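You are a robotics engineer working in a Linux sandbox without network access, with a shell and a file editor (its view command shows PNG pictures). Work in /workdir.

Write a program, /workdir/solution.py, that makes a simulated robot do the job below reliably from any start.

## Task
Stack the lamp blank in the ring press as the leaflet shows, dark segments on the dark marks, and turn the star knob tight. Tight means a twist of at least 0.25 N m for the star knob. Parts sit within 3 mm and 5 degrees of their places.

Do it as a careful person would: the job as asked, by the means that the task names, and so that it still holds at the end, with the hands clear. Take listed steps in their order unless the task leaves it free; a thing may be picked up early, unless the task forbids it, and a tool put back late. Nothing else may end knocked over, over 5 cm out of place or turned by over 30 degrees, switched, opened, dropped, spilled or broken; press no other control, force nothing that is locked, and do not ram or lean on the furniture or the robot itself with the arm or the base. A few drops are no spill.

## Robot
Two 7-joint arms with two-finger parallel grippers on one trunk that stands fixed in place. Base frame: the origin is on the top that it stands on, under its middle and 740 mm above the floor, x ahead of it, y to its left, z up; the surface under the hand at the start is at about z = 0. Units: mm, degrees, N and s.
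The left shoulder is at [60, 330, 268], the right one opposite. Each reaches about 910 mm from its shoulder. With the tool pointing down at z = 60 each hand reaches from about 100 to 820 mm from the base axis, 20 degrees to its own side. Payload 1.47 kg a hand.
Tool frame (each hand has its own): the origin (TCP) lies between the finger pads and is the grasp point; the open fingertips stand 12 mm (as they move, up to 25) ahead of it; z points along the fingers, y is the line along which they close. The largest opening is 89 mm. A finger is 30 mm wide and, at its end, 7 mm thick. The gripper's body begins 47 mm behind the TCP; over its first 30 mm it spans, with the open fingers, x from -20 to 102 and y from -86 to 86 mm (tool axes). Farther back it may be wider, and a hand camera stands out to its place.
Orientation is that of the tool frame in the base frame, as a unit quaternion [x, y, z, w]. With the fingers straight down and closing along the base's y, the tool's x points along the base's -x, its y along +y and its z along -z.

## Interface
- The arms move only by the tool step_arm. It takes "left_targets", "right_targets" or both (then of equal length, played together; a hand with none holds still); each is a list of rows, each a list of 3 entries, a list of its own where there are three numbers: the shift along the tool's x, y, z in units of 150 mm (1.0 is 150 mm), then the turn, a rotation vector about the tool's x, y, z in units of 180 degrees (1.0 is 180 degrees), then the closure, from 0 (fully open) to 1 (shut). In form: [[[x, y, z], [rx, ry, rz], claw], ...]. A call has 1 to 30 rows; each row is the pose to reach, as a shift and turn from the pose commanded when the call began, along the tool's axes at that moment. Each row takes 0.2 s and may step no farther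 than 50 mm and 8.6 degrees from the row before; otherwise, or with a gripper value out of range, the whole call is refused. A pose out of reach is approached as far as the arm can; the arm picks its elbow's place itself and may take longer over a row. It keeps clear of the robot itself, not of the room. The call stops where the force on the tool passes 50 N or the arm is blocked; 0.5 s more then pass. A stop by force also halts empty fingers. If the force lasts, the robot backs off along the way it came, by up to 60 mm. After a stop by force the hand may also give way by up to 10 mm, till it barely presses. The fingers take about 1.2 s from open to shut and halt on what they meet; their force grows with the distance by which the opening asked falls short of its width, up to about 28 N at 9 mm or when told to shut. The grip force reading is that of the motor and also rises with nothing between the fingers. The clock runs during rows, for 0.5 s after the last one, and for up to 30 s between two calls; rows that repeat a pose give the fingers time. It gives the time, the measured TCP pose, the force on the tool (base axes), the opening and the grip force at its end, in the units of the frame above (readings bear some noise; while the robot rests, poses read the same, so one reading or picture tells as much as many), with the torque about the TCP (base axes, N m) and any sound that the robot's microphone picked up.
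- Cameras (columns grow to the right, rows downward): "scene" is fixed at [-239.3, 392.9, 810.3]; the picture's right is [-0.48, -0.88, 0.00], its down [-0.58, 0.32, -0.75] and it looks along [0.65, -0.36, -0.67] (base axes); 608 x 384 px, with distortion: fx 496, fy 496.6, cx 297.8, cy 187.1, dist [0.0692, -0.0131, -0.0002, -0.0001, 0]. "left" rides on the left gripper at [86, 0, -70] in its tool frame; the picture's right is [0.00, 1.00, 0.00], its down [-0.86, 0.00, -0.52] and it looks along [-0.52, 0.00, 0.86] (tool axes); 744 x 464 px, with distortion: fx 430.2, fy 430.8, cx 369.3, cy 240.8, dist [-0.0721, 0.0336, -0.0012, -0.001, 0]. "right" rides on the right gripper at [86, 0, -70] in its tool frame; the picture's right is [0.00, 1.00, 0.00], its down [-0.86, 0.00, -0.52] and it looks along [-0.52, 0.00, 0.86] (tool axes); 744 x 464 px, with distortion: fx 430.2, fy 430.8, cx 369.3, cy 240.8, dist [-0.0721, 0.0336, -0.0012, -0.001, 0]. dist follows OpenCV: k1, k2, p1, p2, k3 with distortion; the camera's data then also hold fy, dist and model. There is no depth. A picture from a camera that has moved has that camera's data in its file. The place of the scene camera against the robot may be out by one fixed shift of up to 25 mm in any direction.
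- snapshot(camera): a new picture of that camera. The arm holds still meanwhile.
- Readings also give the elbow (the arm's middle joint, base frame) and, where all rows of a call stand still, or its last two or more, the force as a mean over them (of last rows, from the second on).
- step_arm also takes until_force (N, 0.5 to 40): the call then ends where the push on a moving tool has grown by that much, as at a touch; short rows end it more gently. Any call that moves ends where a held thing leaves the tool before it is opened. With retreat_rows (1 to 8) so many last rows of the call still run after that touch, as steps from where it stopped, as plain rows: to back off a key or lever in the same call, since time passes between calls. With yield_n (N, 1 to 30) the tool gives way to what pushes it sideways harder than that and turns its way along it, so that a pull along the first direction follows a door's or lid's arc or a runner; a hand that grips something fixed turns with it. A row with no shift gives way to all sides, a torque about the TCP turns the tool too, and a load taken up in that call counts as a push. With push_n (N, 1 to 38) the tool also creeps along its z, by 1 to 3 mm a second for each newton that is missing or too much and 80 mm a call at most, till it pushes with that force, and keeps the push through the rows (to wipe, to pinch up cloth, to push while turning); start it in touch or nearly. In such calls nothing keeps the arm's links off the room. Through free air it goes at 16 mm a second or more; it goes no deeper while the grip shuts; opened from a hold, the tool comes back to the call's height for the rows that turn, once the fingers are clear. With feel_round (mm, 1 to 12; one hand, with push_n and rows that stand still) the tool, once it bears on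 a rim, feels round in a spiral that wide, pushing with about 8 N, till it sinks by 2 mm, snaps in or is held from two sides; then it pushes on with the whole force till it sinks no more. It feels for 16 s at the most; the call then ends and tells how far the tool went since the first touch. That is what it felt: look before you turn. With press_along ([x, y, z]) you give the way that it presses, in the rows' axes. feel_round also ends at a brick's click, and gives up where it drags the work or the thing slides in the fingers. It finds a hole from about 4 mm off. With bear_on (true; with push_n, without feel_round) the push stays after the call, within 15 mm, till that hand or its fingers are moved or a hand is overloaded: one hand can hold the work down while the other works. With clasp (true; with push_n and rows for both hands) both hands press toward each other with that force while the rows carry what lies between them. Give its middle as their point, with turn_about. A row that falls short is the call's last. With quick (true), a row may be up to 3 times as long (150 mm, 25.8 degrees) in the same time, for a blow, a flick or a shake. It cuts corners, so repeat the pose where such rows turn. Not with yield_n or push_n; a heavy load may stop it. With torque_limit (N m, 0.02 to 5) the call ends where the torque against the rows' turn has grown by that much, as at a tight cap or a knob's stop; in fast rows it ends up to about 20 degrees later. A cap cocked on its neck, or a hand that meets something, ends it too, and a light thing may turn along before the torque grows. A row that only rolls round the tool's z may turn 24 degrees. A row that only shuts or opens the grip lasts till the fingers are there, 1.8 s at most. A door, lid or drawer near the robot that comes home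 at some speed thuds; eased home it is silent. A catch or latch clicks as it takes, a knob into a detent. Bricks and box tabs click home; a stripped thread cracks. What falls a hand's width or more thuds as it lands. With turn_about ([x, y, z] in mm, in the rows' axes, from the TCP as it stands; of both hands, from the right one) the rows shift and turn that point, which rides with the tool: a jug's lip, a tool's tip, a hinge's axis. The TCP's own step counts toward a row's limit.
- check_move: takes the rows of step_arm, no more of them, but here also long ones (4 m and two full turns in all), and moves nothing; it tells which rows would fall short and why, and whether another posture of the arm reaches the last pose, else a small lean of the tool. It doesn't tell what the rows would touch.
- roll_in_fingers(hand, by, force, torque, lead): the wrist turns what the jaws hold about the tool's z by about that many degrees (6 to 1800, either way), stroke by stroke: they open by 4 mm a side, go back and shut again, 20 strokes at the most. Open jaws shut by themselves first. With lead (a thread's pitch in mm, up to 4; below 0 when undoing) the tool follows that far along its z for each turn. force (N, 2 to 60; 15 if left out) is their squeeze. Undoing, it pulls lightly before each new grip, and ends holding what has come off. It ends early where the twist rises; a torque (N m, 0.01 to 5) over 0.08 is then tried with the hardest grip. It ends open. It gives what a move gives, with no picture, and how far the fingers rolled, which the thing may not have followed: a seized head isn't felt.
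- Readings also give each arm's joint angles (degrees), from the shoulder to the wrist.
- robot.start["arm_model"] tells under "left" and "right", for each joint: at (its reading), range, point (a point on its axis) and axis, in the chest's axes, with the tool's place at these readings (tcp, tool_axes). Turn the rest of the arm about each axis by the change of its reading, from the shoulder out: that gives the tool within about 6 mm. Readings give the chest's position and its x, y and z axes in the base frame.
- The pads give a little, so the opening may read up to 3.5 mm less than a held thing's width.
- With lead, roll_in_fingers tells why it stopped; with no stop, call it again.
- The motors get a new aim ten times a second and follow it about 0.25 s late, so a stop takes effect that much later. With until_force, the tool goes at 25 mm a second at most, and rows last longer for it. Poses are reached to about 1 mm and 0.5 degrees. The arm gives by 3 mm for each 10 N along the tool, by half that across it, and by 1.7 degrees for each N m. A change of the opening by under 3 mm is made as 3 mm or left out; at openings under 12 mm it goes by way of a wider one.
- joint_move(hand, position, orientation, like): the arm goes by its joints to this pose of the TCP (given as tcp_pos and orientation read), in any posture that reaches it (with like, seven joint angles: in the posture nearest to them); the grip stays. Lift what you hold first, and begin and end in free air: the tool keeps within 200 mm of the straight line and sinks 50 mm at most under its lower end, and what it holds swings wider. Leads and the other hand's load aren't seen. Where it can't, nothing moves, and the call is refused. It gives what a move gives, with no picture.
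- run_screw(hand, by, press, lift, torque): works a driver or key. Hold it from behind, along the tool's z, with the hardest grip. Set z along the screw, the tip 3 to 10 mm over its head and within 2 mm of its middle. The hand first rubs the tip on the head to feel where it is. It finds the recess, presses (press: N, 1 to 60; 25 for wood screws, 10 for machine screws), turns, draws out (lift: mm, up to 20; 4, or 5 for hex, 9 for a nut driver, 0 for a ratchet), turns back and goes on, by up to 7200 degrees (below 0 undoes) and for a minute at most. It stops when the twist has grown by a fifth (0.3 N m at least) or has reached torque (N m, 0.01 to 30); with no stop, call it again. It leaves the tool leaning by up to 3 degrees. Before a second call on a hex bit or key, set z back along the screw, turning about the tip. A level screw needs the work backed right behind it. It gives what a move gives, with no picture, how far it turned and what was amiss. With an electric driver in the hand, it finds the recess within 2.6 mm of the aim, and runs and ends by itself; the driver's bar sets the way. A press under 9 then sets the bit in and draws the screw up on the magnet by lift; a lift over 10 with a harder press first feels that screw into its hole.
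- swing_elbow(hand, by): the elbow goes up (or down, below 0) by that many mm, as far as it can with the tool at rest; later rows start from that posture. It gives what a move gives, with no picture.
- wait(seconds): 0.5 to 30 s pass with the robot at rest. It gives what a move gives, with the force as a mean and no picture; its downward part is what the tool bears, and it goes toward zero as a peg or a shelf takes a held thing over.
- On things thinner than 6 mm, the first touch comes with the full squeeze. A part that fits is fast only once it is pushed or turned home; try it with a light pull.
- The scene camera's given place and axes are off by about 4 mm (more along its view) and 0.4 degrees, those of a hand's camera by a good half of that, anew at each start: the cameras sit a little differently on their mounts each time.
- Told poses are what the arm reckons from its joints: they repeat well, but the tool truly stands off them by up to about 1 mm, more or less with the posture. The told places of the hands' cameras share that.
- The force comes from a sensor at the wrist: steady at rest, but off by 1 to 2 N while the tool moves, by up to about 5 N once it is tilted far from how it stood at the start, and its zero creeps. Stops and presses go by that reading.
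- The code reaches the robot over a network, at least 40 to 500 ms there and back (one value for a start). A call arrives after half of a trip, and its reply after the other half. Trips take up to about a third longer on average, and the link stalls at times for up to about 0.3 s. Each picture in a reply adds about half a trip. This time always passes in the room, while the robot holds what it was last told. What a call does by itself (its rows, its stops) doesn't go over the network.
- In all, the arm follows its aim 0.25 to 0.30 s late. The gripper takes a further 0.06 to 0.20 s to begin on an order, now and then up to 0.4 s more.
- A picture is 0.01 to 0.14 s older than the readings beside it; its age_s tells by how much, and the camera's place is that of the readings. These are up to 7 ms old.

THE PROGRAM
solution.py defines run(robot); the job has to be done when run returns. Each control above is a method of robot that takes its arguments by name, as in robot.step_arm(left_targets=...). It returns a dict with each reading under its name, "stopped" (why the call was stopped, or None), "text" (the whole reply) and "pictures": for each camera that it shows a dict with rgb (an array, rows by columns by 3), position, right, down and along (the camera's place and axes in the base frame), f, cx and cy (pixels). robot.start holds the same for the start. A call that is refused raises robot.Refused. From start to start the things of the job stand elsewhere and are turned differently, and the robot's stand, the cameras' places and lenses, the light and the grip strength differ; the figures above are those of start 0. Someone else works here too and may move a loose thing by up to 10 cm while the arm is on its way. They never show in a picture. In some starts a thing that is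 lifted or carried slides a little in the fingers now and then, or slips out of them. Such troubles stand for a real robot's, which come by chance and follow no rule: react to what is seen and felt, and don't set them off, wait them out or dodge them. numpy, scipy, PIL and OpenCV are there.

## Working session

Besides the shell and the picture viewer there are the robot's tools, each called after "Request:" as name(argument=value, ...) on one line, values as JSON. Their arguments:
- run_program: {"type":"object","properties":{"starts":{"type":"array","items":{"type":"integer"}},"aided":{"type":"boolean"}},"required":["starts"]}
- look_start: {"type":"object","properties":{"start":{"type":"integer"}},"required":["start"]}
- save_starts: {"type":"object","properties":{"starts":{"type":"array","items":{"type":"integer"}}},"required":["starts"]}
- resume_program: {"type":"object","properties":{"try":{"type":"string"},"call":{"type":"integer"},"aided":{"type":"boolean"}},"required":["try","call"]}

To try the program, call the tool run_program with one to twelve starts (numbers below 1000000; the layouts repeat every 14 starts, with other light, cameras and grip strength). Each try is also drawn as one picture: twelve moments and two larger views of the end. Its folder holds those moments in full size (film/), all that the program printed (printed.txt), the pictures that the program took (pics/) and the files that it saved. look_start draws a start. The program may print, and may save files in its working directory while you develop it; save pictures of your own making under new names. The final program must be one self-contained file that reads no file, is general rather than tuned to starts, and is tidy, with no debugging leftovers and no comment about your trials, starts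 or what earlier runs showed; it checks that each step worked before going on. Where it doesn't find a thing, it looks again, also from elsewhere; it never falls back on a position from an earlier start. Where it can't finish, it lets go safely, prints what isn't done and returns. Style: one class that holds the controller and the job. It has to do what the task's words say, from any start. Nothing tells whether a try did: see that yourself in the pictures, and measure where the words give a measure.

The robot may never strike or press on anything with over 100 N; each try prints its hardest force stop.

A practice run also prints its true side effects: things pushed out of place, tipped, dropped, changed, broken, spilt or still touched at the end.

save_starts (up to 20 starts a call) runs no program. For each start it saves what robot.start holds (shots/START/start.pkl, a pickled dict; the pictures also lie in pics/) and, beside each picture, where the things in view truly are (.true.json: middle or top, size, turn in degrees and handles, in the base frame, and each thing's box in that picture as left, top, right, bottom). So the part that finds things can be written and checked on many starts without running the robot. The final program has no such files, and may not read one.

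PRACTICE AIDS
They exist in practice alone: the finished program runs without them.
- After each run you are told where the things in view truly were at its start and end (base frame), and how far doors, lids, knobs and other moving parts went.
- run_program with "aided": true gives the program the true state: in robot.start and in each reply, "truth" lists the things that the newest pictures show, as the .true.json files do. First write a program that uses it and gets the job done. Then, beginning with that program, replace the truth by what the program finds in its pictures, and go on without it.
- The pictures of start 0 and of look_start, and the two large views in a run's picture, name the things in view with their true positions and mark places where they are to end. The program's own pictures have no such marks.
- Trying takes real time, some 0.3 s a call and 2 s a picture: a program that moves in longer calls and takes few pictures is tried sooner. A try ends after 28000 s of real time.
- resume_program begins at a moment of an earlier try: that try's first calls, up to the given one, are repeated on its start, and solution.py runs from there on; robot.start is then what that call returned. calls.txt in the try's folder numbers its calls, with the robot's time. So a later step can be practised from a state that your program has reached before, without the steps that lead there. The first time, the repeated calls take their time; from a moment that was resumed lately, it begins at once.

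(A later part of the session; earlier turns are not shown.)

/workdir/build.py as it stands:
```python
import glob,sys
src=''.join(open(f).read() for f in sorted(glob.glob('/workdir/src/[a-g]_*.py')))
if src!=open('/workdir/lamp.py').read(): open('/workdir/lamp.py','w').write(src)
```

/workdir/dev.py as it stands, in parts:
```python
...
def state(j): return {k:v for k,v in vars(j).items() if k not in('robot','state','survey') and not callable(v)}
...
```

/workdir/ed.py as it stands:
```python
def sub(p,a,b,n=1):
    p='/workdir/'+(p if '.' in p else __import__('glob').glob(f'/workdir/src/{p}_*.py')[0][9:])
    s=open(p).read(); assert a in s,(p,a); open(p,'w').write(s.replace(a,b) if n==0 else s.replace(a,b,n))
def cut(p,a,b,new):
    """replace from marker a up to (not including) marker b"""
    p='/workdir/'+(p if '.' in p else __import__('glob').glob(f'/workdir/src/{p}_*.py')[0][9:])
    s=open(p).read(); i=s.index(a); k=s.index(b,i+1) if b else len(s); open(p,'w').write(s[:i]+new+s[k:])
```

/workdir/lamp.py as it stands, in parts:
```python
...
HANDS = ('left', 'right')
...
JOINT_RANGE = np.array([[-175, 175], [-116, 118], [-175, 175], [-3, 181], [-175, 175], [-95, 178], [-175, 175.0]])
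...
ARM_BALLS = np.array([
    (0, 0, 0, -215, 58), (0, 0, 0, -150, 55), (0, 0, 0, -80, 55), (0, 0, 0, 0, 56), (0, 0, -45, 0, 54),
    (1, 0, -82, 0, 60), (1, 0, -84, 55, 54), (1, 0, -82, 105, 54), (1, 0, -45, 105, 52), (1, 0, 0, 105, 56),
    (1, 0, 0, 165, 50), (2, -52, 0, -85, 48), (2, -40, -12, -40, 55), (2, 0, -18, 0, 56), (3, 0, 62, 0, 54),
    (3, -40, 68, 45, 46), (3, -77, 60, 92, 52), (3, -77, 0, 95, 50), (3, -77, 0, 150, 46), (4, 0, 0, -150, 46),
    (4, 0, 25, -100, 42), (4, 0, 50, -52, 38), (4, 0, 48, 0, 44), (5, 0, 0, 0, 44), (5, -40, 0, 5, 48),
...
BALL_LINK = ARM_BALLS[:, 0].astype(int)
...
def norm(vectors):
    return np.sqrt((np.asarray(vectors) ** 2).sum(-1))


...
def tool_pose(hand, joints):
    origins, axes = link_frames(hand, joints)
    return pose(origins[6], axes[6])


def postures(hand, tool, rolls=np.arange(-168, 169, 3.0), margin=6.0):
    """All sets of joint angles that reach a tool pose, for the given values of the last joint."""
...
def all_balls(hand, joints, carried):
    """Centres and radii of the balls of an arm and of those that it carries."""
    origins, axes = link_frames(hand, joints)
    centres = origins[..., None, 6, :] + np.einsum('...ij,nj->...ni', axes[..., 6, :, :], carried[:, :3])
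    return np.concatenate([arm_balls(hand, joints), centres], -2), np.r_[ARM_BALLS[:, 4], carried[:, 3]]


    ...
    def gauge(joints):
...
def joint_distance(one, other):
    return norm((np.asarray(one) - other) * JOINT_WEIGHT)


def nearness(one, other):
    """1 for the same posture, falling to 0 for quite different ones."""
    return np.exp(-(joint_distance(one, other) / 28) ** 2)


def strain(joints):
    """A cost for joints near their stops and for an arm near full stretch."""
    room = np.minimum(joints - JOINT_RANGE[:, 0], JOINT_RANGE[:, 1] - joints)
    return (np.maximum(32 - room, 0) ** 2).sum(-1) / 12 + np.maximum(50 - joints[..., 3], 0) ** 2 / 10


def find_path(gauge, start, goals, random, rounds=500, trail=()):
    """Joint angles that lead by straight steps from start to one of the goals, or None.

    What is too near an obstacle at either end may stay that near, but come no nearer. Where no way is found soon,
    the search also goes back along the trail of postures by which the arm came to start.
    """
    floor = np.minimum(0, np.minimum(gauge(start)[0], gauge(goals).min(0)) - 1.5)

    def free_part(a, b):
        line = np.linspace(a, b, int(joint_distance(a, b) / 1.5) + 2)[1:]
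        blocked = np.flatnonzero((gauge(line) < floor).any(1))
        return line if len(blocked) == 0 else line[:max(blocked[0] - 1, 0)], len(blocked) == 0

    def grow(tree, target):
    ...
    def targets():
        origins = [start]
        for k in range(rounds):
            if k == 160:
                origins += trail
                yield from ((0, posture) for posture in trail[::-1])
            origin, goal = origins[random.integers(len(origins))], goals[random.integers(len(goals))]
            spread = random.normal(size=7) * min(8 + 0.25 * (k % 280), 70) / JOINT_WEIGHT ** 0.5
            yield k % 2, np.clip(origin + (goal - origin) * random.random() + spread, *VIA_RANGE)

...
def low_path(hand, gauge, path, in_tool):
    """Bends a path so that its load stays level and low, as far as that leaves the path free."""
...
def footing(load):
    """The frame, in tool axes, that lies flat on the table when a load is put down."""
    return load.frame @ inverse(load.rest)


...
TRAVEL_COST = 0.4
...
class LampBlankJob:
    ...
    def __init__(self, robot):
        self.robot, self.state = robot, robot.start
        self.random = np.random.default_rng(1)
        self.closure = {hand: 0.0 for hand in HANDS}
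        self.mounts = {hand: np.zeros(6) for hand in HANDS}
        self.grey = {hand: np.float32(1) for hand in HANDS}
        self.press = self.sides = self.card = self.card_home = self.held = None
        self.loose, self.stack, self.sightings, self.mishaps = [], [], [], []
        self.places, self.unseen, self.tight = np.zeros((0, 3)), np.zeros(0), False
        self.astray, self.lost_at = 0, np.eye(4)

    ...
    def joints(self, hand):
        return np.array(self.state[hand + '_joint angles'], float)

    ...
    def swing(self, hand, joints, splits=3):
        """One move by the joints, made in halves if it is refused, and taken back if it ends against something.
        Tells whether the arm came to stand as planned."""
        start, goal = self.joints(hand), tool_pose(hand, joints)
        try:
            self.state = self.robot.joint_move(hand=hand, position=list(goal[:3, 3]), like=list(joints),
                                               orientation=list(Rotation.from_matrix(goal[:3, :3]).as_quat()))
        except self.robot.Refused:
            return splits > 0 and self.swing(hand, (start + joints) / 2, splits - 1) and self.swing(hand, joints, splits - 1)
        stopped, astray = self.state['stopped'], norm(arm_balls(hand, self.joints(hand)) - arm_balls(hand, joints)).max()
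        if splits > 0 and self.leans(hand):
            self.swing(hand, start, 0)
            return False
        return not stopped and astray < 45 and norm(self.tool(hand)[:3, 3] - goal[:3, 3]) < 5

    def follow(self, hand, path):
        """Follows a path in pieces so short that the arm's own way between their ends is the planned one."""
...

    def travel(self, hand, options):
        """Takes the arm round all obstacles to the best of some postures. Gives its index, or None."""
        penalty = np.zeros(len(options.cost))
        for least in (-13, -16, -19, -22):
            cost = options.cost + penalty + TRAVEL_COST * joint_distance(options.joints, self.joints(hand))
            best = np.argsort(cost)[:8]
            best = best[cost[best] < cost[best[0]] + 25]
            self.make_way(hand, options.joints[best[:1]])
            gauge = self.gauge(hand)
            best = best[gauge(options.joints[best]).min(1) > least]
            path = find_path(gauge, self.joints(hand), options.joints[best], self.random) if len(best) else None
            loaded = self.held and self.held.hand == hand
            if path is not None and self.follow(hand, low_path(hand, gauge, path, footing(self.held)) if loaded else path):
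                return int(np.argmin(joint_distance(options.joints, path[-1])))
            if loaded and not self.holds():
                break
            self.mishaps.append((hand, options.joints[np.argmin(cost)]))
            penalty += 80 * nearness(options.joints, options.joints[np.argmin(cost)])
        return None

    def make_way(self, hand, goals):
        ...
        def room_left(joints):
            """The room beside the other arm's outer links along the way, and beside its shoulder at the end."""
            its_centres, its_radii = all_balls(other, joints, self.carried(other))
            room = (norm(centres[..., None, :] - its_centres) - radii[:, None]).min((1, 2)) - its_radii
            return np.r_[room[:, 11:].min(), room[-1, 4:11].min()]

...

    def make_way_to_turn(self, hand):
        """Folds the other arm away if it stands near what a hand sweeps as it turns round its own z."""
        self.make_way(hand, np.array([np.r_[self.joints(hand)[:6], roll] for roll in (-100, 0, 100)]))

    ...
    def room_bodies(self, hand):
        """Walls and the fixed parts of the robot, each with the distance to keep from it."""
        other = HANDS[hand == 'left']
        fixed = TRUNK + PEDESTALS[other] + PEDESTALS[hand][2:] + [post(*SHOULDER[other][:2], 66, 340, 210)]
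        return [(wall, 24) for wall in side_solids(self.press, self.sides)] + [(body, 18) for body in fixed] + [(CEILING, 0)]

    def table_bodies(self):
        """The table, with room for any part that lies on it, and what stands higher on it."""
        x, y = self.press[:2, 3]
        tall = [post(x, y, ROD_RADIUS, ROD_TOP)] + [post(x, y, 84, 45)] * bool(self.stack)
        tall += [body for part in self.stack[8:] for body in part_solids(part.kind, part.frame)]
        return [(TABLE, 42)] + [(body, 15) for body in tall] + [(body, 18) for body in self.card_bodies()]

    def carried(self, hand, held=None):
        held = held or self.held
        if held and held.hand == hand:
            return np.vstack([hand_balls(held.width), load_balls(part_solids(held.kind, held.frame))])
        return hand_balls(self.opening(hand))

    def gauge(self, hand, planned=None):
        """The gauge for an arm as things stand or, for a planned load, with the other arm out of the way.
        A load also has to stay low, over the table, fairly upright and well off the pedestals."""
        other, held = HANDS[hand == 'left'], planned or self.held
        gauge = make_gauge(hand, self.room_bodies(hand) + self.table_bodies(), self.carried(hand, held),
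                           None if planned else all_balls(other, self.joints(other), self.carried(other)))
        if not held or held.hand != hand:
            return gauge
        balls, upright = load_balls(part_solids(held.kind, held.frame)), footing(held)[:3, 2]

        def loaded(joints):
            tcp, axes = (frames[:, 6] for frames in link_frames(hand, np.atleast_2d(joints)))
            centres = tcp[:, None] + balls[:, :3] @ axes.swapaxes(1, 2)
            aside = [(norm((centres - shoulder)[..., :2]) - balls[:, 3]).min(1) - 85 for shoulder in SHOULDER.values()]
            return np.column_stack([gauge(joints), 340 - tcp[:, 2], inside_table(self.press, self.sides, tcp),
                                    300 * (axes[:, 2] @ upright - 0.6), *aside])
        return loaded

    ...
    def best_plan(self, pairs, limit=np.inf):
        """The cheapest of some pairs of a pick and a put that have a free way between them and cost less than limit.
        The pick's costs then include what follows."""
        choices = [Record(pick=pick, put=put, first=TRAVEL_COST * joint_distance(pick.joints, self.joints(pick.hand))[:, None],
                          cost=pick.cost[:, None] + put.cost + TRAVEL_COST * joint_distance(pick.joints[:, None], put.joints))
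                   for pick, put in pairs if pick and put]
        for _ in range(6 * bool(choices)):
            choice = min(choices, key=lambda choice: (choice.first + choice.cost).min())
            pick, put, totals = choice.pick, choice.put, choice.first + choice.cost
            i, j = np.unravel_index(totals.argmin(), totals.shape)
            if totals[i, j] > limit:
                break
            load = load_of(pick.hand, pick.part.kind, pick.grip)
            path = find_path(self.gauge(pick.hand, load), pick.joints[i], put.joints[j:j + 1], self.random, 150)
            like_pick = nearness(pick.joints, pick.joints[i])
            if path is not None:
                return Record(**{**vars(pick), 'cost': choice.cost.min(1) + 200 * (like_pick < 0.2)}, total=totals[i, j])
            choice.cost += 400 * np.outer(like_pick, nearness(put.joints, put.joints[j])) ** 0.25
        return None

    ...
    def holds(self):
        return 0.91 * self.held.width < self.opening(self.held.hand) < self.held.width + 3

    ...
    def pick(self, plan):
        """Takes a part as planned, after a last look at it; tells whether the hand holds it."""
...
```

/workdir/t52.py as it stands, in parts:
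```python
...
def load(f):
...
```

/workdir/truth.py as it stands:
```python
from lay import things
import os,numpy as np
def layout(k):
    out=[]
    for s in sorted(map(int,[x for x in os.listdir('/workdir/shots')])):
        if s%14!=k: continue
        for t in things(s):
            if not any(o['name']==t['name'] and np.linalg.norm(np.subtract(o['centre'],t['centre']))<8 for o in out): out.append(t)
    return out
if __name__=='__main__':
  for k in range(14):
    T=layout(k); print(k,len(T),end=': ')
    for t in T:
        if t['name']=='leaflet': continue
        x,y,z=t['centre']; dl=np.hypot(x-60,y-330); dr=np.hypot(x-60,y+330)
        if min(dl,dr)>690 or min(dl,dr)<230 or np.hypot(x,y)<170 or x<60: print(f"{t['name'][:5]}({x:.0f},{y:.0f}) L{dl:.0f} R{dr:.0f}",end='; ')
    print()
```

```bash
cd /workdir; cat > t53.py <<'E'
from t52 import *
j,hand,options=load(sys.argv[1]); h=sys.argv[2]
g=j.gauge(h); tr=[j.joints(h)]+j.trail[h][::-1]
nb=len(ARM_BALLS)+len(j.carried(h)); links=np.r_[BALL_LINK,np.full(len(j.carried(h)),6)]
ns=len(np.nonzero((links[:, None] < 2) & (links > 3) | (links[:, None] == 3) & (links == 6))[0])
bodies=j.room_bodies(h)+j.table_bodies()
def name(i):
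    if i==0: return 'steady'
    if i<=ns: return 'self'
    k,b=divmod(i-1-ns,nb-4)
    return f'other ball{b+4}' if k>=len(bodies) else f'body{k}{bodies[k][0].frame[:3,3]} ball{b+4}'
for a,b in list(zip(tr,tr[1:]))[:30]:
    s=g(np.linspace(a,b,12)); print(b,s.min().round(),name(s.min(0).argmin()))
E
python3 t53.py runs/049_start155/travel151.pkl right;python3 t53.py runs/049_start155/travel190.pkl right | head -12
```

```text
[-144.  -35. -133.  105.  149.  -54.   52.] 19.0 body14[   0.    0. -500.] ball32
[-135.  -46. -123.   98.  137.  -62.  -20.] 10.0 body5[-10.   0.  78.] ball30
[-123.  -54. -116.   91.  129.  -68.  -94.] 5.0 other ball23
[-135.  -39. -123.  104.  126.  -62.  -87.] 5.0 other ball23
[-133.  -14. -130.  118.  129.  -57.  -86.] 17.0 body6[-78.   0. 410.] ball22
[-127.   10. -142.  131.  130.  -55.  -84.] -1.0 body6[-78.   0. 410.] ball22
[-128.   34. -147.  145.  132.  -52.  -81.] 2.0 body6[-78.   0. 410.] ball22
[ -95.   56. -118.  154.  138.  -52. -101.] 31.0 body6[-78.   0. 410.] ball23
[-88.  53. -96. 155. 134. -39. -91.] 1.0 body6[-78.   0. 410.] ball37
[-80.  52. -73. 156. 130. -26. -80.] 21.0 body3[-764. -189.    0.] ball37
[-82.  51. -72. 153. 126. -26. -85.] 20.0 body3[-764. -189.    0.] ball37
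[ -93.   41.  -65.  137.   98.  -21. -110.] 5.0 body3[-764. -189.    0.] ball37
[-102.   32.  -59.  121.   67.  -14. -130.] 9.0 body3[-764. -189.    0.] ball37
[-120.   18.  -36.  116.   47.   22. -129.] 17.0 body3[-764. -189.    0.] ball37
[-133.    5.  -16.  112.   23.   58. -124.] 19.0 body3[-764. -189.    0.] ball37
[-152.   -9.    9.  108.   -1.   94. -118.] 78.0 body3[-764. -189.    0.] ball37
[-133.   -8.   20.   99.   -1.   96. -118.] 127.0 steady
[-126.   -7.   41.   89.   -1.  100. -119.] 74.0 steady
[-102.  -11.   16.  101.   -2.   91. -136.] 74.0 steady
[ -82.  -15.   -6.  112.   -1.   82. -154.] 98.0 body15[ 196. -190.   80.] ball5
[-83. -15.  -5. 113.  -1.  82. -88.] 98.0 body15[ 196. -190.   80.] ball5
[-82. -15.  -5. 112.  -2.  83.   2.] 98.0 body15[ 196. -190.   80.] ball5
[-87. -15.  -2. 112.  -0.  82.  92.] 98.0 body15[ 196. -190.   80.] ball5
[-151.  -86.  -88.   81.  -65.  137. -150.] 26.0 body14[   0.    0. -500.] ball32
[-151.  -68. -112.   84.  -37.  118. -149.] 18.0 body14[   0.    0. -500.] ball37
[-150.  -47. -138.   89.   -9.   98. -149.] 18.0 body14[   0.    0. -500.] ball37
[-150.  -46. -142.   92.   20.   73. -110.] 23.0 body14[   0.    0. -500.] ball32
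[-149.  -45. -142.   93.   30.   64. -100.] 27.0 body14[   0.    0. -500.] ball32
[-148.  -42. -138.   97.   68.   24.  -49.] 36.0 body9[ 60. 330. 105.] ball37
[-145.  -38. -137.  102.  105.  -14.    7.] 26.0 body14[   0.    0. -500.] ball32
[-144.  -35. -133.  105.  149.  -54.   52.] 8.0 body14[   0.    0. -500.] ball32
[-135.  -46. -123.   98.  137.  -62.  -20.] -23.0 other ball22
[-123.  -54. -116.   91.  129.  -68.  -94.] -61.0 other ball23
[-135.  -39. -123.  104.  126.  -62.  -87.] -53.0 other ball23
[-133.  -14. -130.  118.  129.  -57.  -86.] -19.0 other ball23
```

```bash
cd /workdir; cat > t54.py <<'E'
import json,glob,numpy as np,os,re
for d in sorted(glob.glob('runs/04[5789]_start*')):
    M=[json.loads(l) for l in open(d+'/moves.txt')]
    s={h:np.array([m[4][0]+m[4][2] for m in M if m[4] and m[1]==h]) for h in('left','right')}
    L=open(d+'/log.txt').read(); k=int(d.split('start')[1])
    print(d[5:],'lay',k%14,*[f'{h[0]} {v.min():.0f}..{v.max():.0f}' for h,v in s.items()],'fail',L.count('TRAVEL FAILED'),re.findall(r'END.*',L))
E
python3 t54.py; ls runs/04[5789]*/travel*.pkl | wc -l
```

```text
045_start112 lay 0 l -35..144 r 1..91 fail 1 ['END stack 14 real 1204s']
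045_start113 lay 1 l 18..85 r -111..127 fail 1 ['END stack 4 real 820s']
045_start114 lay 2 l -24..141 r 10..164 fail 0 ['END stack 14 real 1144s']
045_start115 lay 3 l -20..149 r -25..97 fail 0 ['END stack 14 real 1189s']
045_start116 lay 4 l -158..70 r -2..76 fail 0 ['END stack 14 real 907s']
045_start117 lay 5 l -16..123 r -1..83 fail 0 ['END stack 14 real 1015s']
045_start118 lay 6 l -104..132 r -2..76 fail 0 ['END stack 14 real 1058s']
045_start119 lay 7 l -8..97 r -23..132 fail 0 ['END stack 14 real 1078s']
045_start120 lay 8 l -33..232 r -5..92 fail 0 ['END stack 14 real 1152s']
045_start121 lay 9 l -35..80 r -0..75 fail 0 ['END stack 14 real 1117s']
045_start122 lay 10 l -2..135 r -3..101 fail 0 ['END stack 14 real 1078s']
045_start123 lay 11 l -35..135 r -12..96 fail 0 ['END stack 14 real 1006s']
047_start124 lay 12 l -19..75 r -9..68 fail 0 ['END stack 14 real 1013s']
047_start125 lay 13 l -24..129 r -11..86 fail 0 ['END stack 14 real 998s']
047_start126 lay 0 l -28..68 r 2..65 fail 1 ['END stack 14 real 1057s']
047_start127 lay 1 l -11..105 r -144..96 fail 0 ['END stack 14 real 1343s']
047_start128 lay 2 l -184..155 r 2..175 fail 0 ['END stack 14 real 1247s']
047_start129 lay 3 l -33..135 r -28..104 fail 0 ['END stack 14 real 1121s']
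047_start130 lay 4 l -12..138 r 6..68 fail 0 ['END stack 14 real 1041s']
047_start131 lay 5 l -22..68 r -1..80 fail 0 ['END stack 14 real 965s']
047_start132 lay 6 l -104..114 r -0..156 fail 0 ['END stack 14 real 1057s']
047_start133 lay 7 l 4..99 r -9..124 fail 0 ['END stack 14 real 1057s']
047_start134 lay 8 l -148..151 r -16..133 fail 0 ['END stack 14 real 1149s']
047_start135 lay 9 l -14..97 r 2..92 fail 1 ['END stack 14 real 1061s']
048_start136 lay 10 l -152..115 r -3..80 fail 1 ['END stack 14 real 1162s']
048_start137 lay 11 l -7..140 r -4..77 fail 0 ['END stack 14 real 1023s']
048_start138 lay 12 l -16..82 r -5..98 fail 0 ['END stack 14 real 917s']
048_start139 lay 13 l -14..145 r 0..86 fail 0 ['END stack 14 real 993s']
048_start140 lay 0 l -8..70 r 1..70 fail 0 ['END stack 14 real 961s']
048_start141 lay 1 l 4..97 r -143..140 fail 2 ['END stack 14 real 1235s']
048_start142 lay 2 l -45..142 r 16..176 fail 0 ['END stack 14 real 2051s']
048_start143 lay 3 l -22..142 r -34..100 fail 0 ['END stack 14 real 1188s']
048_start144 lay 4 l -7..112 r -23..78 fail 0 ['END stack 14 real 1043s']
048_start146 lay 6 l -100..85 r -11..160 fail 0 ['END stack 14 real 1180s']
048_start147 lay 7 l -3..129 r -19..106 fail 0 ['END stack 14 real 1093s']
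048_start148 lay 8 l -109..164 r -18..134 fail 0 ['END stack 14 real 1195s']
049_start149 lay 9 l -14..141 r 2..78 fail 0 ['END stack 14 real 998s']
049_start150 lay 10 l 7..128 r -3..85 fail 0 ['END stack 14 real 1040s']
049_start155 lay 1 l -13..95 r -292..-84 fail 10 ['END stack 3 real 1121s']
049_start156 lay 2 l -53..152 r -305..81 fail 8 ['END stack 14 real 2411s']
049_start157 lay 3 l -19..169 r -23..111 fail 0 ['END stack 14 real 1374s']
049_start160 lay 6 l -104..132 r 10..152 fail 1 ['END stack 14 real 1034s']
049_start162 lay 8 l -62..233 r -15..144 fail 1 ['END stack 14 real 1334s']
049_start169 lay 1 l -4..105 r -146..144 fail 2 ['END stack 14 real 1296s']
049_start171 lay 3 l -97..146 r -25..101 fail 0 ['END stack 14 real 1151s']
049_start176 lay 8 l -111..151 r -15..135 fail 1 ['END stack 14 real 1305s']
049_start185 lay 3 l -189..76 r -15..100 fail 0 ['END stack 14 real 1228s']
049_start190 lay 8 l -110..159 r -25..139 fail 0 ['END stack 14 real 1127s']
30
```

```bash
cd /workdir; for f in runs/04[5789]*/travel*.pkl; do d=$(dirname $f); n=$(basename $f .pkl | sed s/travel//); case $d in *155) continue;; esac; echo "== $f"; grep -A3 -B1 "^  #$n " $d/log.txt | cut -c1-170 | grep -v "^  #$((n+1))" | sed -n 2,4p; done
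```

```text
== runs/045_start112/travel377.pkl
  #377 look left by check_hold
 fit_hold change [ 0.   0.3  0.  -0.  -0.  -0. ] world (200.9,-126.4,61.5 y-80.0 t0.3) true [201.0, -126.0, 72.0] yaw-23 tilt0
 pick -> True [36s]
== runs/045_start113/travel41.pkl
  #41 t80 step_ l 1  p[ 127.9 -183.3  137.3] F[-0.2 -0.4 -0.5] M[ 0. -3.  1.] op47.9 g0.0  
 TRAVEL FAILED left
 pick -> False [67s]
== runs/047_start126/travel349.pkl
  #349 t655 joint l  dq11 p[308.5 -85.5 100.1] F[-1.   0.3 -0.4] M[-5. -8.  9.] op0.0 g7.6 STOP stopped (left hand): the held thing left the tool stopped (left hand): the
 TRAVEL FAILED left
 suspect[[304.1 -89.5  70.2] 200] -> None
== runs/047_start135/travel185.pkl
  #185 t305 joint r  dq1 p[331.   20.7 109.2] F[ 0.2 -2.1  0. ] M[27.  3. 13.] op0.0 g16.9 STOP stopped (right hand): the held thing left the tool stopped (right hand): t
 TRAVEL FAILED right
 suspect[[336.8  16.4  70. ] 200] -> None
== runs/048_start136/travel237.pkl
  #237 t402 joint r  dq2 p[320.3 184.  101.1] F[-0.3 -0.1 -0.1] M[ 2. -1. -1.] op0.0 g21.3 STOP stopped (right hand): the held thing left the tool stopped (right hand): t
 TRAVEL FAILED right
 suspect[[327.2 175.3  63.3] 200] -> None
== runs/048_start141/travel119.pkl
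  #119 t227 joint l  dq5 p[421.3 -54.2 407.3] F[-0.1 -0.2 -0.3] M[ 2. -2.  1.] op42.1 g0.0  
 TRAVEL FAILED right
 pick -> False [46s]
== runs/048_start141/travel120.pkl
  #120 t252 step_ r 1  p[-242.7 -552.2  325.2] F[-0.3 -0.4  0.5] M[ 4. -2. -1.] op48.1 g0.0  
 TRAVEL FAILED right
 pick -> False [36s]
== runs/049_start156/travel272.pkl
  #272 t590 step_ l 1  p[406.1  84.7 433.2] F[0.1 0.4 0. ] M[-5.  1. -1.] op48.0 g0.1  
 TRAVEL FAILED left
 pick -> False [48s]
== runs/049_start156/travel273.pkl
  #273 t621 step_ l 1  p[405.9  84.5 433.1] F[ 0.1  0.  -0.1] M[ 1.  2. -2.] op48.0 g0.0  
 TRAVEL FAILED left
 pick -> False [58s]
== runs/049_start156/travel274.pkl
  #274 t652 step_ l 1  p[405.9  84.6 433.1] F[ 0.   0.1 -0.1] M[-2.  1. -1.] op48.0 g0.0  
 TRAVEL FAILED left
 pick -> False [55s]
== runs/049_start156/travel275.pkl
  #275 t683 step_ r 1  p[207.9 149.1 137.6] F[-0.6  0.7  0.1] M[-10.  -5.  -7.] op48.0 g0.0  
 TRAVEL FAILED right
 pick -> False [33s]
== runs/049_start156/travel276.pkl
  #276 t711 step_ r 1  p[207.9 149.1 137.6] F[-0.7  0.9 -0.2] M[-13.  -8.  -9.] op48.0 g0.2  
 TRAVEL FAILED right
 pick -> False [33s]
== runs/049_start156/travel277.pkl
  #277 t739 step_ r 1  p[207.9 149.1 137.6] F[-0.7  0.7 -0.1] M[-11.  -8.  -8.] op48.0 g0.1  
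 TRAVEL FAILED right
 pick -> False [33s]
== runs/049_start156/travel278.pkl
  #278 t769 step_ l 1  p[405.9  84.5 433.1] F[ 0.2 -0.2  0.1] M[ 4.  2. -2.] op48.0 g0.0  
 TRAVEL FAILED left
 pick -> False [57s]
== runs/049_start156/travel413.pkl
  #413 t1109 joint l  dq1 p[287.  643.  412.2] F[0.5 1.  0.2] M[-11.   9.  -3.] op61.6 g0.1  
 TRAVEL FAILED right
 pick -> False [21s]
== runs/049_start160/travel366.pkl
  #366 t598 joint r  dq4 p[250.4 -47.7 100.2] F[ 0.6 -0.4  0.4] M[ 8.  4. -5.] op14.1 g1.9 STOP stopped (right hand): the held thing left the tool stopped (right hand): t
 TRAVEL FAILED right
 suspect[[247.5 -48.2  69.4] 200] -> None
== runs/049_start162/travel38.pkl
  #38 t80 joint r  dq11 p[227.7 153.7 121.4] F[-2.5  1.5  1.4] M[-18. -27.   6.] op0.0 g21.1 STOP stopped (right hand): the held thing left the tool stopped (right hand):
 TRAVEL FAILED right
 suspect[[221.1 155.5  83. ] 200] -> None
== runs/049_start169/travel125.pkl
  #125 t252 joint l  dq1 p[387.7 -15.1 535.7] F[ 0.7  0.3 -0.2] M[-5.  9. -4.] op42.0 g0.0  
 TRAVEL FAILED right
 pick -> False [36s]
== runs/049_start169/travel126.pkl
  #126 t264 step_ r 1  p[-254.8 -543.   414.1] F[-0.1  0.  -0.4] M[ 1. -2. -1.] op48.0 g0.0  
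 TRAVEL FAILED right
 pick -> False [37s]
== runs/049_start176/travel241.pkl
  #241 t438 joint r  dq1 p[173.2  53.4 109.6] F[-0.3  0.3 -0.5] M[ -6. -11.  -3.] op0.0 g20.2 STOP stopped (right hand): the held thing left the tool stopped (right hand)
 TRAVEL FAILED right
 suspect[[178.   51.4  70.4] 200] -> None
```

```bash
cd /workdir; cat > e2.py <<'E'
from ed import *
sub('e','''    """A cost for joints near their stops and for an arm near full stretch."""
    room = np.minimum(joints - JOINT_RANGE[:, 0], JOINT_RANGE[:, 1] - joints)
    return (np.maximum(32 - room, 0) ** 2).sum(-1) / 12 + np.maximum(50 - joints[..., 3], 0) ** 2 / 10
''','''    """A cost for joints near their stops, for an arm near full stretch and for one wound far round its pedestal."""
    room = np.minimum(joints - JOINT_RANGE[:, 0], JOINT_RANGE[:, 1] - joints)
    cost = (np.maximum(32 - room, 0) ** 2).sum(-1) / 12 + np.maximum(50 - joints[..., 3], 0) ** 2 / 10
    return cost + np.maximum(np.abs(joints[..., 0] + joints[..., 2]) - 150, 0) ** 2 / 100
''')
sub('e','''    the search also goes back along the trail of postures by which the arm came to start.
''','''    the search may pass a little nearer, and goes back along the trail of postures by which the arm came to start.
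''')
sub('e','''                origins += trail
''','''                origins += trail
                floor[:] -= 4
''')
sub('f','''        self.press = self.sides''','''        self.trail = {hand: [] for hand in HANDS}
        self.press = self.sides''')
sub('f','''        stopped, astray = self.state['stopped'],''','''        self.trail[hand] = self.trail[hand][-50:] + [start]
        stopped, astray = self.state['stopped'],''')
cut('f','    def travel(self, hand, options):','    def make_way_to_turn','''    def route(self, hand, goals, gauge):
        return find_path(gauge, self.joints(hand), goals, self.random, 560, self.trail[hand])

    def travel(self, hand, options):
        """Takes the arm round all obstacles to the best of some postures. Gives its index, or None."""
        penalty = np.zeros(len(options.cost))
        for least in (-13, -16, -19, -22):
            cost = options.cost + penalty + TRAVEL_COST * joint_distance(options.joints, self.joints(hand))
            best = np.argsort(cost)[:8]
            goals = options.joints[best[cost[best] < cost[best[0]] + 25]]
            self.make_way(hand, self.way_alone(hand, goals) if penalty.any() else [self.joints(hand), goals[0]])
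            gauge = self.gauge(hand)
            goals = goals[gauge(goals).min(1) > least]
            path = self.route(hand, goals, gauge) if len(goals) else None
            loaded = self.held and self.held.hand == hand
            if path is not None and self.follow(hand, low_path(hand, gauge, path, footing(self.held)) if loaded else path):
                return int(np.argmin(joint_distance(options.joints, path[-1])))
            if loaded and not self.holds():
                break
            self.mishaps.append((hand, options.joints[np.argmin(cost)]))
            penalty += 80 * nearness(options.joints, options.joints[np.argmin(cost)])
        return None

    def way_alone(self, hand, goals):
        """The path to one of some postures if the other arm weren't there; failing that, the straight one."""
        return self.route(hand, goals, self.gauge(hand, alone=True)) or [self.joints(hand), goals[0]]

    def make_way(self, hand, path, ask_back=True):
        """Folds the other arm away if it stands near a path. If this arm hems it in, this one makes way first."""
        other = HANDS[hand == 'left']
        centres, radii = all_balls(hand, np.linspace(path[:-1], path[1:], 6, axis=1).reshape(-1, 7), self.carried(hand))

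        def room_left(joints):
            """The room beside the other arm's outer links along the way, and beside its shoulder at the end."""
            its_centres, its_radii = all_balls(other, joints, self.carried(other))
            room = (norm(centres[..., None, :] - its_centres) - radii[:, None]).min(1) - its_radii
            return np.r_[room[:, 11:].min(), room[-1, 4:11].min()]

        def crowding(joints):
            return (np.maximum(((160, 80), (36, 36)) - room_left(joints), 0) * ((2, 4), (20, 30))).sum()

        if (room_left(self.joints(other)) < (70, 40)).any():
            rests = self.rests(other)
            cost = rests.cost + np.array([crowding(joints) for joints in rests.joints])
            if cost.min() < crowding(self.joints(other)) - 20:
                cost += TRAVEL_COST * joint_distance(rests.joints, self.joints(other))
                for k in range(4):
                    goals = rests.joints[np.argsort(cost)[:1 + 4 * k]]
                    if k == 2 and ask_back and not self.held:
                        self.make_way(other, self.way_alone(other, goals), False)
                    way = self.route(other, goals, self.gauge(other))
                    if way is not None and self.follow(other, way):
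                        break
                    cost += 800 * nearness(rests.joints, goals[0]) ** 0.2

''')
sub('f','''        self.make_way(hand, np.array([np.r_[self.joints(hand)[:6], roll] for roll in (-100, 0, 100)]))''','''        self.make_way(hand, [np.r_[self.joints(hand)[:6], roll] for roll in (-100, 0, 100)], False)''')
sub('f','''    def gauge(self, hand, planned=None):
        """The gauge for an arm as things stand or, for a planned load, with the other arm out of the way.
''','''    def gauge(self, hand, planned=None, alone=False):
        """The gauge for an arm, with the load that it has or a planned one; if alone, the other arm doesn't count.
''')
sub('f','None if planned else all_balls','None if alone else all_balls')
sub('f','self.gauge(pick.hand, load), pick','self.gauge(pick.hand, load, True), pick')
E
PYTHONPATH=.:$PYTHONPATH python3 e2.py && python3 build.py; grep -n "gauge(" src/*.py | grep self.gauge
```

```text
src/f_job.py:121:            gauge = self.gauge(hand)
src/f_job.py:135:        return self.route(hand, goals, self.gauge(hand, alone=True)) or [self.joints(hand), goals[0]]
src/f_job.py:160:                    way = self.route(other, goals, self.gauge(other))
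src/f_job.py:174:        slack, tcp = self.gauge(hand)(joints).min(1), link_frames(hand, joints)[0][:, 6]
src/f_job.py:345:            path = find_path(self.gauge(pick.hand, load, True), pick.joints[i], put.joints[j:j + 1], self.random, 150)
```

```bash
cd /workdir; cat > e3.py <<'E'
from ed import *
sub('f','''self.way_alone(hand, goals) if penalty.any() else [self.joints(hand), goals[0]])''','''self.way_alone(hand, goals, penalty.any()))''')
cut('f','    def way_alone(self','        def room_left','''    def way_alone(self, hand, goals, search):
        """Postures on the straight way to a goal or, with search, on a path that is free but for the other arm."""
        path = search and self.route(hand, goals, self.gauge(hand, alone=True)) or [self.joints(hand), goals[0]]
        return np.linspace(path[:-1], path[1:], 6, axis=1).reshape(-1, 1, 7)

    def make_way(self, hand, way, ask_back=True):
        """Folds the other arm away if it stands near a way, which lists sets of postures.
        If this arm hems the other one in, it is folded away first."""
        other = HANDS[hand == 'left']
        centres, radii = all_balls(hand, way, self.carried(hand))

''')
sub('f','radii[:, None]).min(1) - its_radii','radii[:, None]).min((1, 2)) - its_radii')
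sub('f','self.way_alone(other, goals), False)','self.way_alone(other, goals, True), False)')
sub('f','''                    way = self.route(other, goals, self.gauge(other))
                    if way is not None and self.follow(other, way):''','''                    path = self.route(other, goals, self.gauge(other))
                    if path is not None and self.follow(other, path):''')
sub('f','''[np.r_[self.joints(hand)[:6], roll] for roll in (-100, 0, 100)], False)''','''np.array([[np.r_[self.joints(hand)[:6], roll] for roll in range(-100, 101, 40)]]), False)''')
E
PYTHONPATH=.:$PYTHONPATH python3 e3.py && python3 build.py
cat > t55.py <<'E'
from t52 import *
def fake(j):
    def swing(hand,q,splits=3):
        j.trail[hand]=j.trail[hand][-50:]+[j.joints(hand)]
        T=tool_pose(hand,q); j.state={**j.state,hand+'_joint angles':list(q),hand+'_tcp_pos':T[:3,3],hand+'_orientation':Rotation.from_matrix(T[:3,:3]).as_quat()}; j.moves.append(hand[0]); return True
    j.swing=swing; j.moves=[]
for f in sys.argv[1:]:
    out=[]
    for seed in range(2):
        j,hand,options=load(f); fake(j); j.random=np.random.default_rng(seed); t=time.time()
        r=j.travel(hand,options); out.append(f'{r} {"".join(j.moves)} {time.time()-t:.0f}s')
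    print(f[5:],hand,out,j.joints('left'),j.joints('right'),flush=True)
E
(timeout 570 python3 t55.py runs/049_start155/travel{151,182,185,190}.pkl runs/045_start112/travel377.pkl runs/045_start113/travel41.pkl > o1.txt 2>&1 &  timeout 570 python3 t55.py runs/049_start156/travel{272,275,413}.pkl runs/048_start141/travel119.pkl runs/049_start169/travel125.pkl > o2.txt 2>&1; wait); cat o1.txt o2.txt
```

```text
049_start155/travel151.pkl left ['0 rrrrrrrrrrrllll 2s', '0 rrrrrrrrrrrllll 2s'] [ 84.  28.   3. 117. 149. -64. -27.] [-93.  -2. -29. 108.   0.  92.  52.]
049_start155/travel182.pkl left ['0 lllrrrrrrrrrrrrrrrllll 17s', '5 lllrrrrrrrrrrrrrrrllll 17s'] [  -5.   59.   88.  124.  -50.  105. -156.] [ -22.   26.  -25.   71.    0.   60. -120.]
049_start155/travel185.pkl right ['1 lllrrrrrrrrrrrrrrrrrrrrrrrrr 14s', '1 lllrrrrrrrrrrrrrrrrrrr 13s'] [ 52.   2. -24.  80.   0.  96. -47.] [ 139.  -61.  -93.  154. -102.   30.   36.]
049_start155/travel190.pkl right ['11 rrrrrrrrrrrrrrrrrrrr 3s', '11 rrrrrrrrrrrrrrrrrrrrrr 3s'] [ 33.   7. -23.  87.  -0.  77. -47.] [ 115.   -7.  -41.  152.  101.    6. -117.]
045_start112/travel377.pkl left ['150 rrlll 11s', '150 rrlll 5s'] [ 77.   9. -26. 113. -38.  73. 117.] [ 61.  11. -48.  97.   0.  79. 102.]
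045_start113/travel41.pkl left ['1 llllrrlll 13s', '3 llllrlll 12s'] [  63.   65.    8.   43.   30.   76. -102.] [-156.    1.   30.  111.    0.   85. -120.]
049_start156/travel272.pkl left ['10 rrrrrrrrll 2s', '10 rrrrrrrrrll 2s'] [  46.   14.   17.  127.   28.   67. -144.] [-119.  -28.  -47.   95.    0.  129.  120.]
049_start156/travel275.pkl right ['1 rrrrrrrrrrrrrrrrrrrrrr 4s', '14 rrrrrrrrrrrrrrrrrrrrr 4s'] [ 77.  -9. -40.  90.   1.  97.  98.] [  23.   27.   26.  126. -154.  -54.   39.]
049_start156/travel413.pkl right ['1 rrrrrrrrrr 2s', '1 rrrrrrrrrr 2s'] [ -96.    4.   43.   82.    0.  116. -120.] [-133.  -65. -100.  114.  -99.  113.  144.]
048_start141/travel119.pkl right ['None  27s', '26 rrrrrrrrrrrr 27s'] [ 91.  -8. -44. 101.   1.  64. -52.] [-107.  -42. -145.   88.  154.  -59. -111.]
049_start169/travel125.pkl right ['None llll 31s', 'None  26s'] [ 92. -10. -42.  81.  -0.  86. -48.] [-152.  -12.    6.   98.   -1.   99. -118.]
```

```bash
cd /workdir; for k in 157 185 171; do echo == $k; grep -n "find_card\|move_card\|return_card" runs/049_start$k/log.txt | cut -c1-260; done; cat all9.sh; cat t9.py
```

```text
== 157
15: find_card 8 (509.3,-41.4,23.1 y174.7 t5.9) was None [631.6 -52.3  85.9] true [633.0, -52.0, 87.0] yaw-95 tilt104
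50: find_card 2 (738.8,-248.9,8.5 y-171.0 t2.8) was (713.9,-254.1,22.5 y-179.2 t3.1) [ 853.2 -234.6   84.2] true [854.0, -235.0, 84.0] yaw-81 tilt99
51: move_card[list158] -> False [77s]
71: find_card 2 (711.9,-242.3,7.8 y179.8 t2.9) was (708.0,-246.5,15.4 y179.7 t0.5) [ 826.8 -246.5   84.1] true [827.0, -246.0, 84.0] yaw-90 tilt99
72: move_card[list158] -> True [51s]
874: find_card 2 (563.8,-37.4,0.3 y174.2 t0.4) was (534.4,-42.9,28.9 y174.6 t3.9) [678.5 -49.2  76. ] true [680.0, -49.0, 76.0] yaw-96 tilt99
875: move_card[[[(529.3,-41.4,23.1 y174.7 t5.9) 0]]] -> False [37s]
895: find_card 2 (571.5,-49.4,-3.7 y-178.1 t1.1) was (534.4,-45.0,22.2 y175.4 t5.4) [687.  -44.1  71.4] true [688.0, -44.0, 76.0] yaw-89 tilt99
896: move_card[[[(529.3,-41.4,23.1 y174.7 t5.9) 0]]] -> False [31s]
915: find_card 2 (550.5,-48.8,16.7 y-178.4 t3.5) was (527.9,-40.2,16.1 y174.6 t6.2) [670.5 -45.4  84.5] true [672.0, -46.0, 84.0] yaw-88 tilt103
916: move_card[[[(529.3,-41.4,23.1 y174.7 t5.9) 0]]] -> True [32s]
917: return_card[] -> True [100s]
== 185
15: find_card 8 (510.4,-40.1,22.2 y174.5 t5.2) was None [632.  -51.3  86.3] true [633.0, -52.0, 87.0] yaw-95 tilt104
54: find_card 2 (707.2,-244.6,6.5 y-179.6 t2.0) was (708.7,-245.1,12.2 y-179.9 t0.7) [ 822.6 -246.4   82.1] true [824.0, -246.0, 84.0] yaw-90 tilt99
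55: move_card[list174] -> True [68s]
773: find_card 2 (545.7,-36.3,13.3 y175.2 t3.3) was (530.3,-40.3,26.9 y173.9 t4.6) [665.2 -45.6  81.6] true [667.0, -46.0, 84.0] yaw-95 tilt103
774: move_card[[[(530.4,-40.1,22.2 y174.5 t5.2) 0]]] -> True [35s]
775: return_card[] -> True [35s]
== 171
15: find_card 8 (509.9,-41.9,22.1 y174.8 t4.9) was None [631.2 -52.   87. ] true [633.0, -52.0, 87.0] yaw-95 tilt104
51: find_card 2 (744.6,-248.0,0.8 y-179.1 t0.5) was (741.5,-247.3,-0.2 y-179.7 t0.4) [ 859.8 -246.6   76.7] true [861.0, -246.0, 76.0] yaw-89 tilt99
52: move_card[list221] -> True [60s]
809: find_card 2 (534.4,-37.5,17.3 y173.5 t3.4) was (530.4,-42.7,24.0 y174.8 t4.6) [653.7 -51.1  85.2] true [654.0, -52.0, 84.0] yaw-96 tilt103
810: move_card[[[(529.9,-41.9,22.1 y174.8 t4.9) 0]]] -> True [43s]
811: return_card[] -> True [43s]
export OMP_NUM_THREADS=1
python3 t9.py 1 3 5 7 9 11 13 > /tmp/a.txt 2>&1 &
python3 t9.py 0 2 4 6 8 10 12 > /tmp/b.txt 2>&1; wait; cat /tmp/a.txt /tmp/b.txt
from ds import *
from truth import layout
from t7 import NAMES
import time,sys,types
V=os.environ.get('V')
class Fake:
    class Refused(Exception): pass
    def __init__(s,q):
        s.start={}; s.z=[]; s.n=0; s.h=None; s.top={h:0 for h in HANDS}
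        for h in HANDS: s.set(h,np.array(q[h])); s.start[h+'_opening']=89
        s.start['stopped']=None; s.start['text']=''
    def set(s,h,q):
        T=tool_pose(h,q); s.start.update({h+'_joint angles':q,h+'_tcp_pos':T[:3,3],h+'_orientation':Rotation.from_matrix(T[:3,:3]).as_quat()})
    def joint_move(s,hand,position,orientation,like): s.set(hand,np.array(like)); s.n+=1; s.top[hand]=max(s.top[hand],position[2]); s.z.append(round(position[2]) if hand==s.h else -round(position[2])); return s.start
def job_for(k):
    Vw,P,C,S,M=world(k); r=Fake(Vw[-1].q); j=LampBlankJob(r); j.press,j.card,j.sides=P,C,S
    j.loose=[Record(kind=NAMES[t['name']],frame=flat_pose(*t['centre'][:2],t['yaw']-90*('segment' in t['name']))) for t in layout(k) if t['name']!='leaflet']
    if k==8: j.loose.append(Record(kind='pale segment',frame=flat_pose(16,185,-178)))
    if k==3: j.card=None
    return j,r
if __name__=='__main__':
  for k in map(int,sys.argv[1:]):
    j,r=job_for(k); t0=time.time(); out=[]
    while len(j.stack)<14:
        kind=ORDER[len(j.stack)]; parts=[p for p in j.loose if p.kind==kind]
        if not parts: out.append('none '+kind); break
        t=time.time(); plan=j.plan_transfer(parts); t=time.time()-t; n0=r.n
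        if plan is None:
            out.append(f'FAIL {kind} {[p.frame[:2,3] for p in parts]} {t:.0f}s'); j.loose.remove(parts[0]); j.stack.append(Record(kind=kind,frame=j.seats(kind)[0])); continue
        h=r.h=plan.hand; r.start[h+'_opening']=plan.grip.width+plan.play
        a=j.travel(h,plan)
        if a is None and len(out)<30: out.append(f'{kind[:2]} NOPATH {h[0]}{plan.grip.lean} c{plan.total:.0f}'); continue
        j.loose=[p for p in j.loose if p is not plan.part]
        j.held=load_of(h,kind,plan.grip); r.start[h+'_opening']=plan.grip.width
        r.top[h]=0; r.z=[]; put=j.plan_put(j.held,plan.spot); b=j.travel(h,put); j.held=None
        out.append(f"{kind[:2]}{'' if plan.spot is None else '*'}:{h[0]}{plan.grip.lean}/{plan.grip.width:.0f}{'/9' if plan.play<18 else ''}{'' if plan.grip.doubt<30 else ' d%.0f'%plan.grip.doubt} c{plan.total:.0f} m{r.n-n0}"+(f' Z{r.z}' if r.top[h]>(190 if 'seg' in kind else 270) else '')+(' NOPATH' if a is None or b is None else '')+(f' {t:.0f}s' if t>4 else ''))
        part=Record(kind=kind,frame=put.ways[put.index[b or 0]][-1]); j.mishaps=[]
        (j.stack if plan.spot is None else j.loose).append(part)
        if len(out)>30: break
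    print(k,f'{time.time()-t0:.0f}s',r.n,' | '.join(o for o in out if V or '*' in o or 'Z' in o or 'NOP' in o or 'FAIL' in o or o[-1]=='s' or int(o.split(' c')[1].split()[0])>150),flush=True)
```

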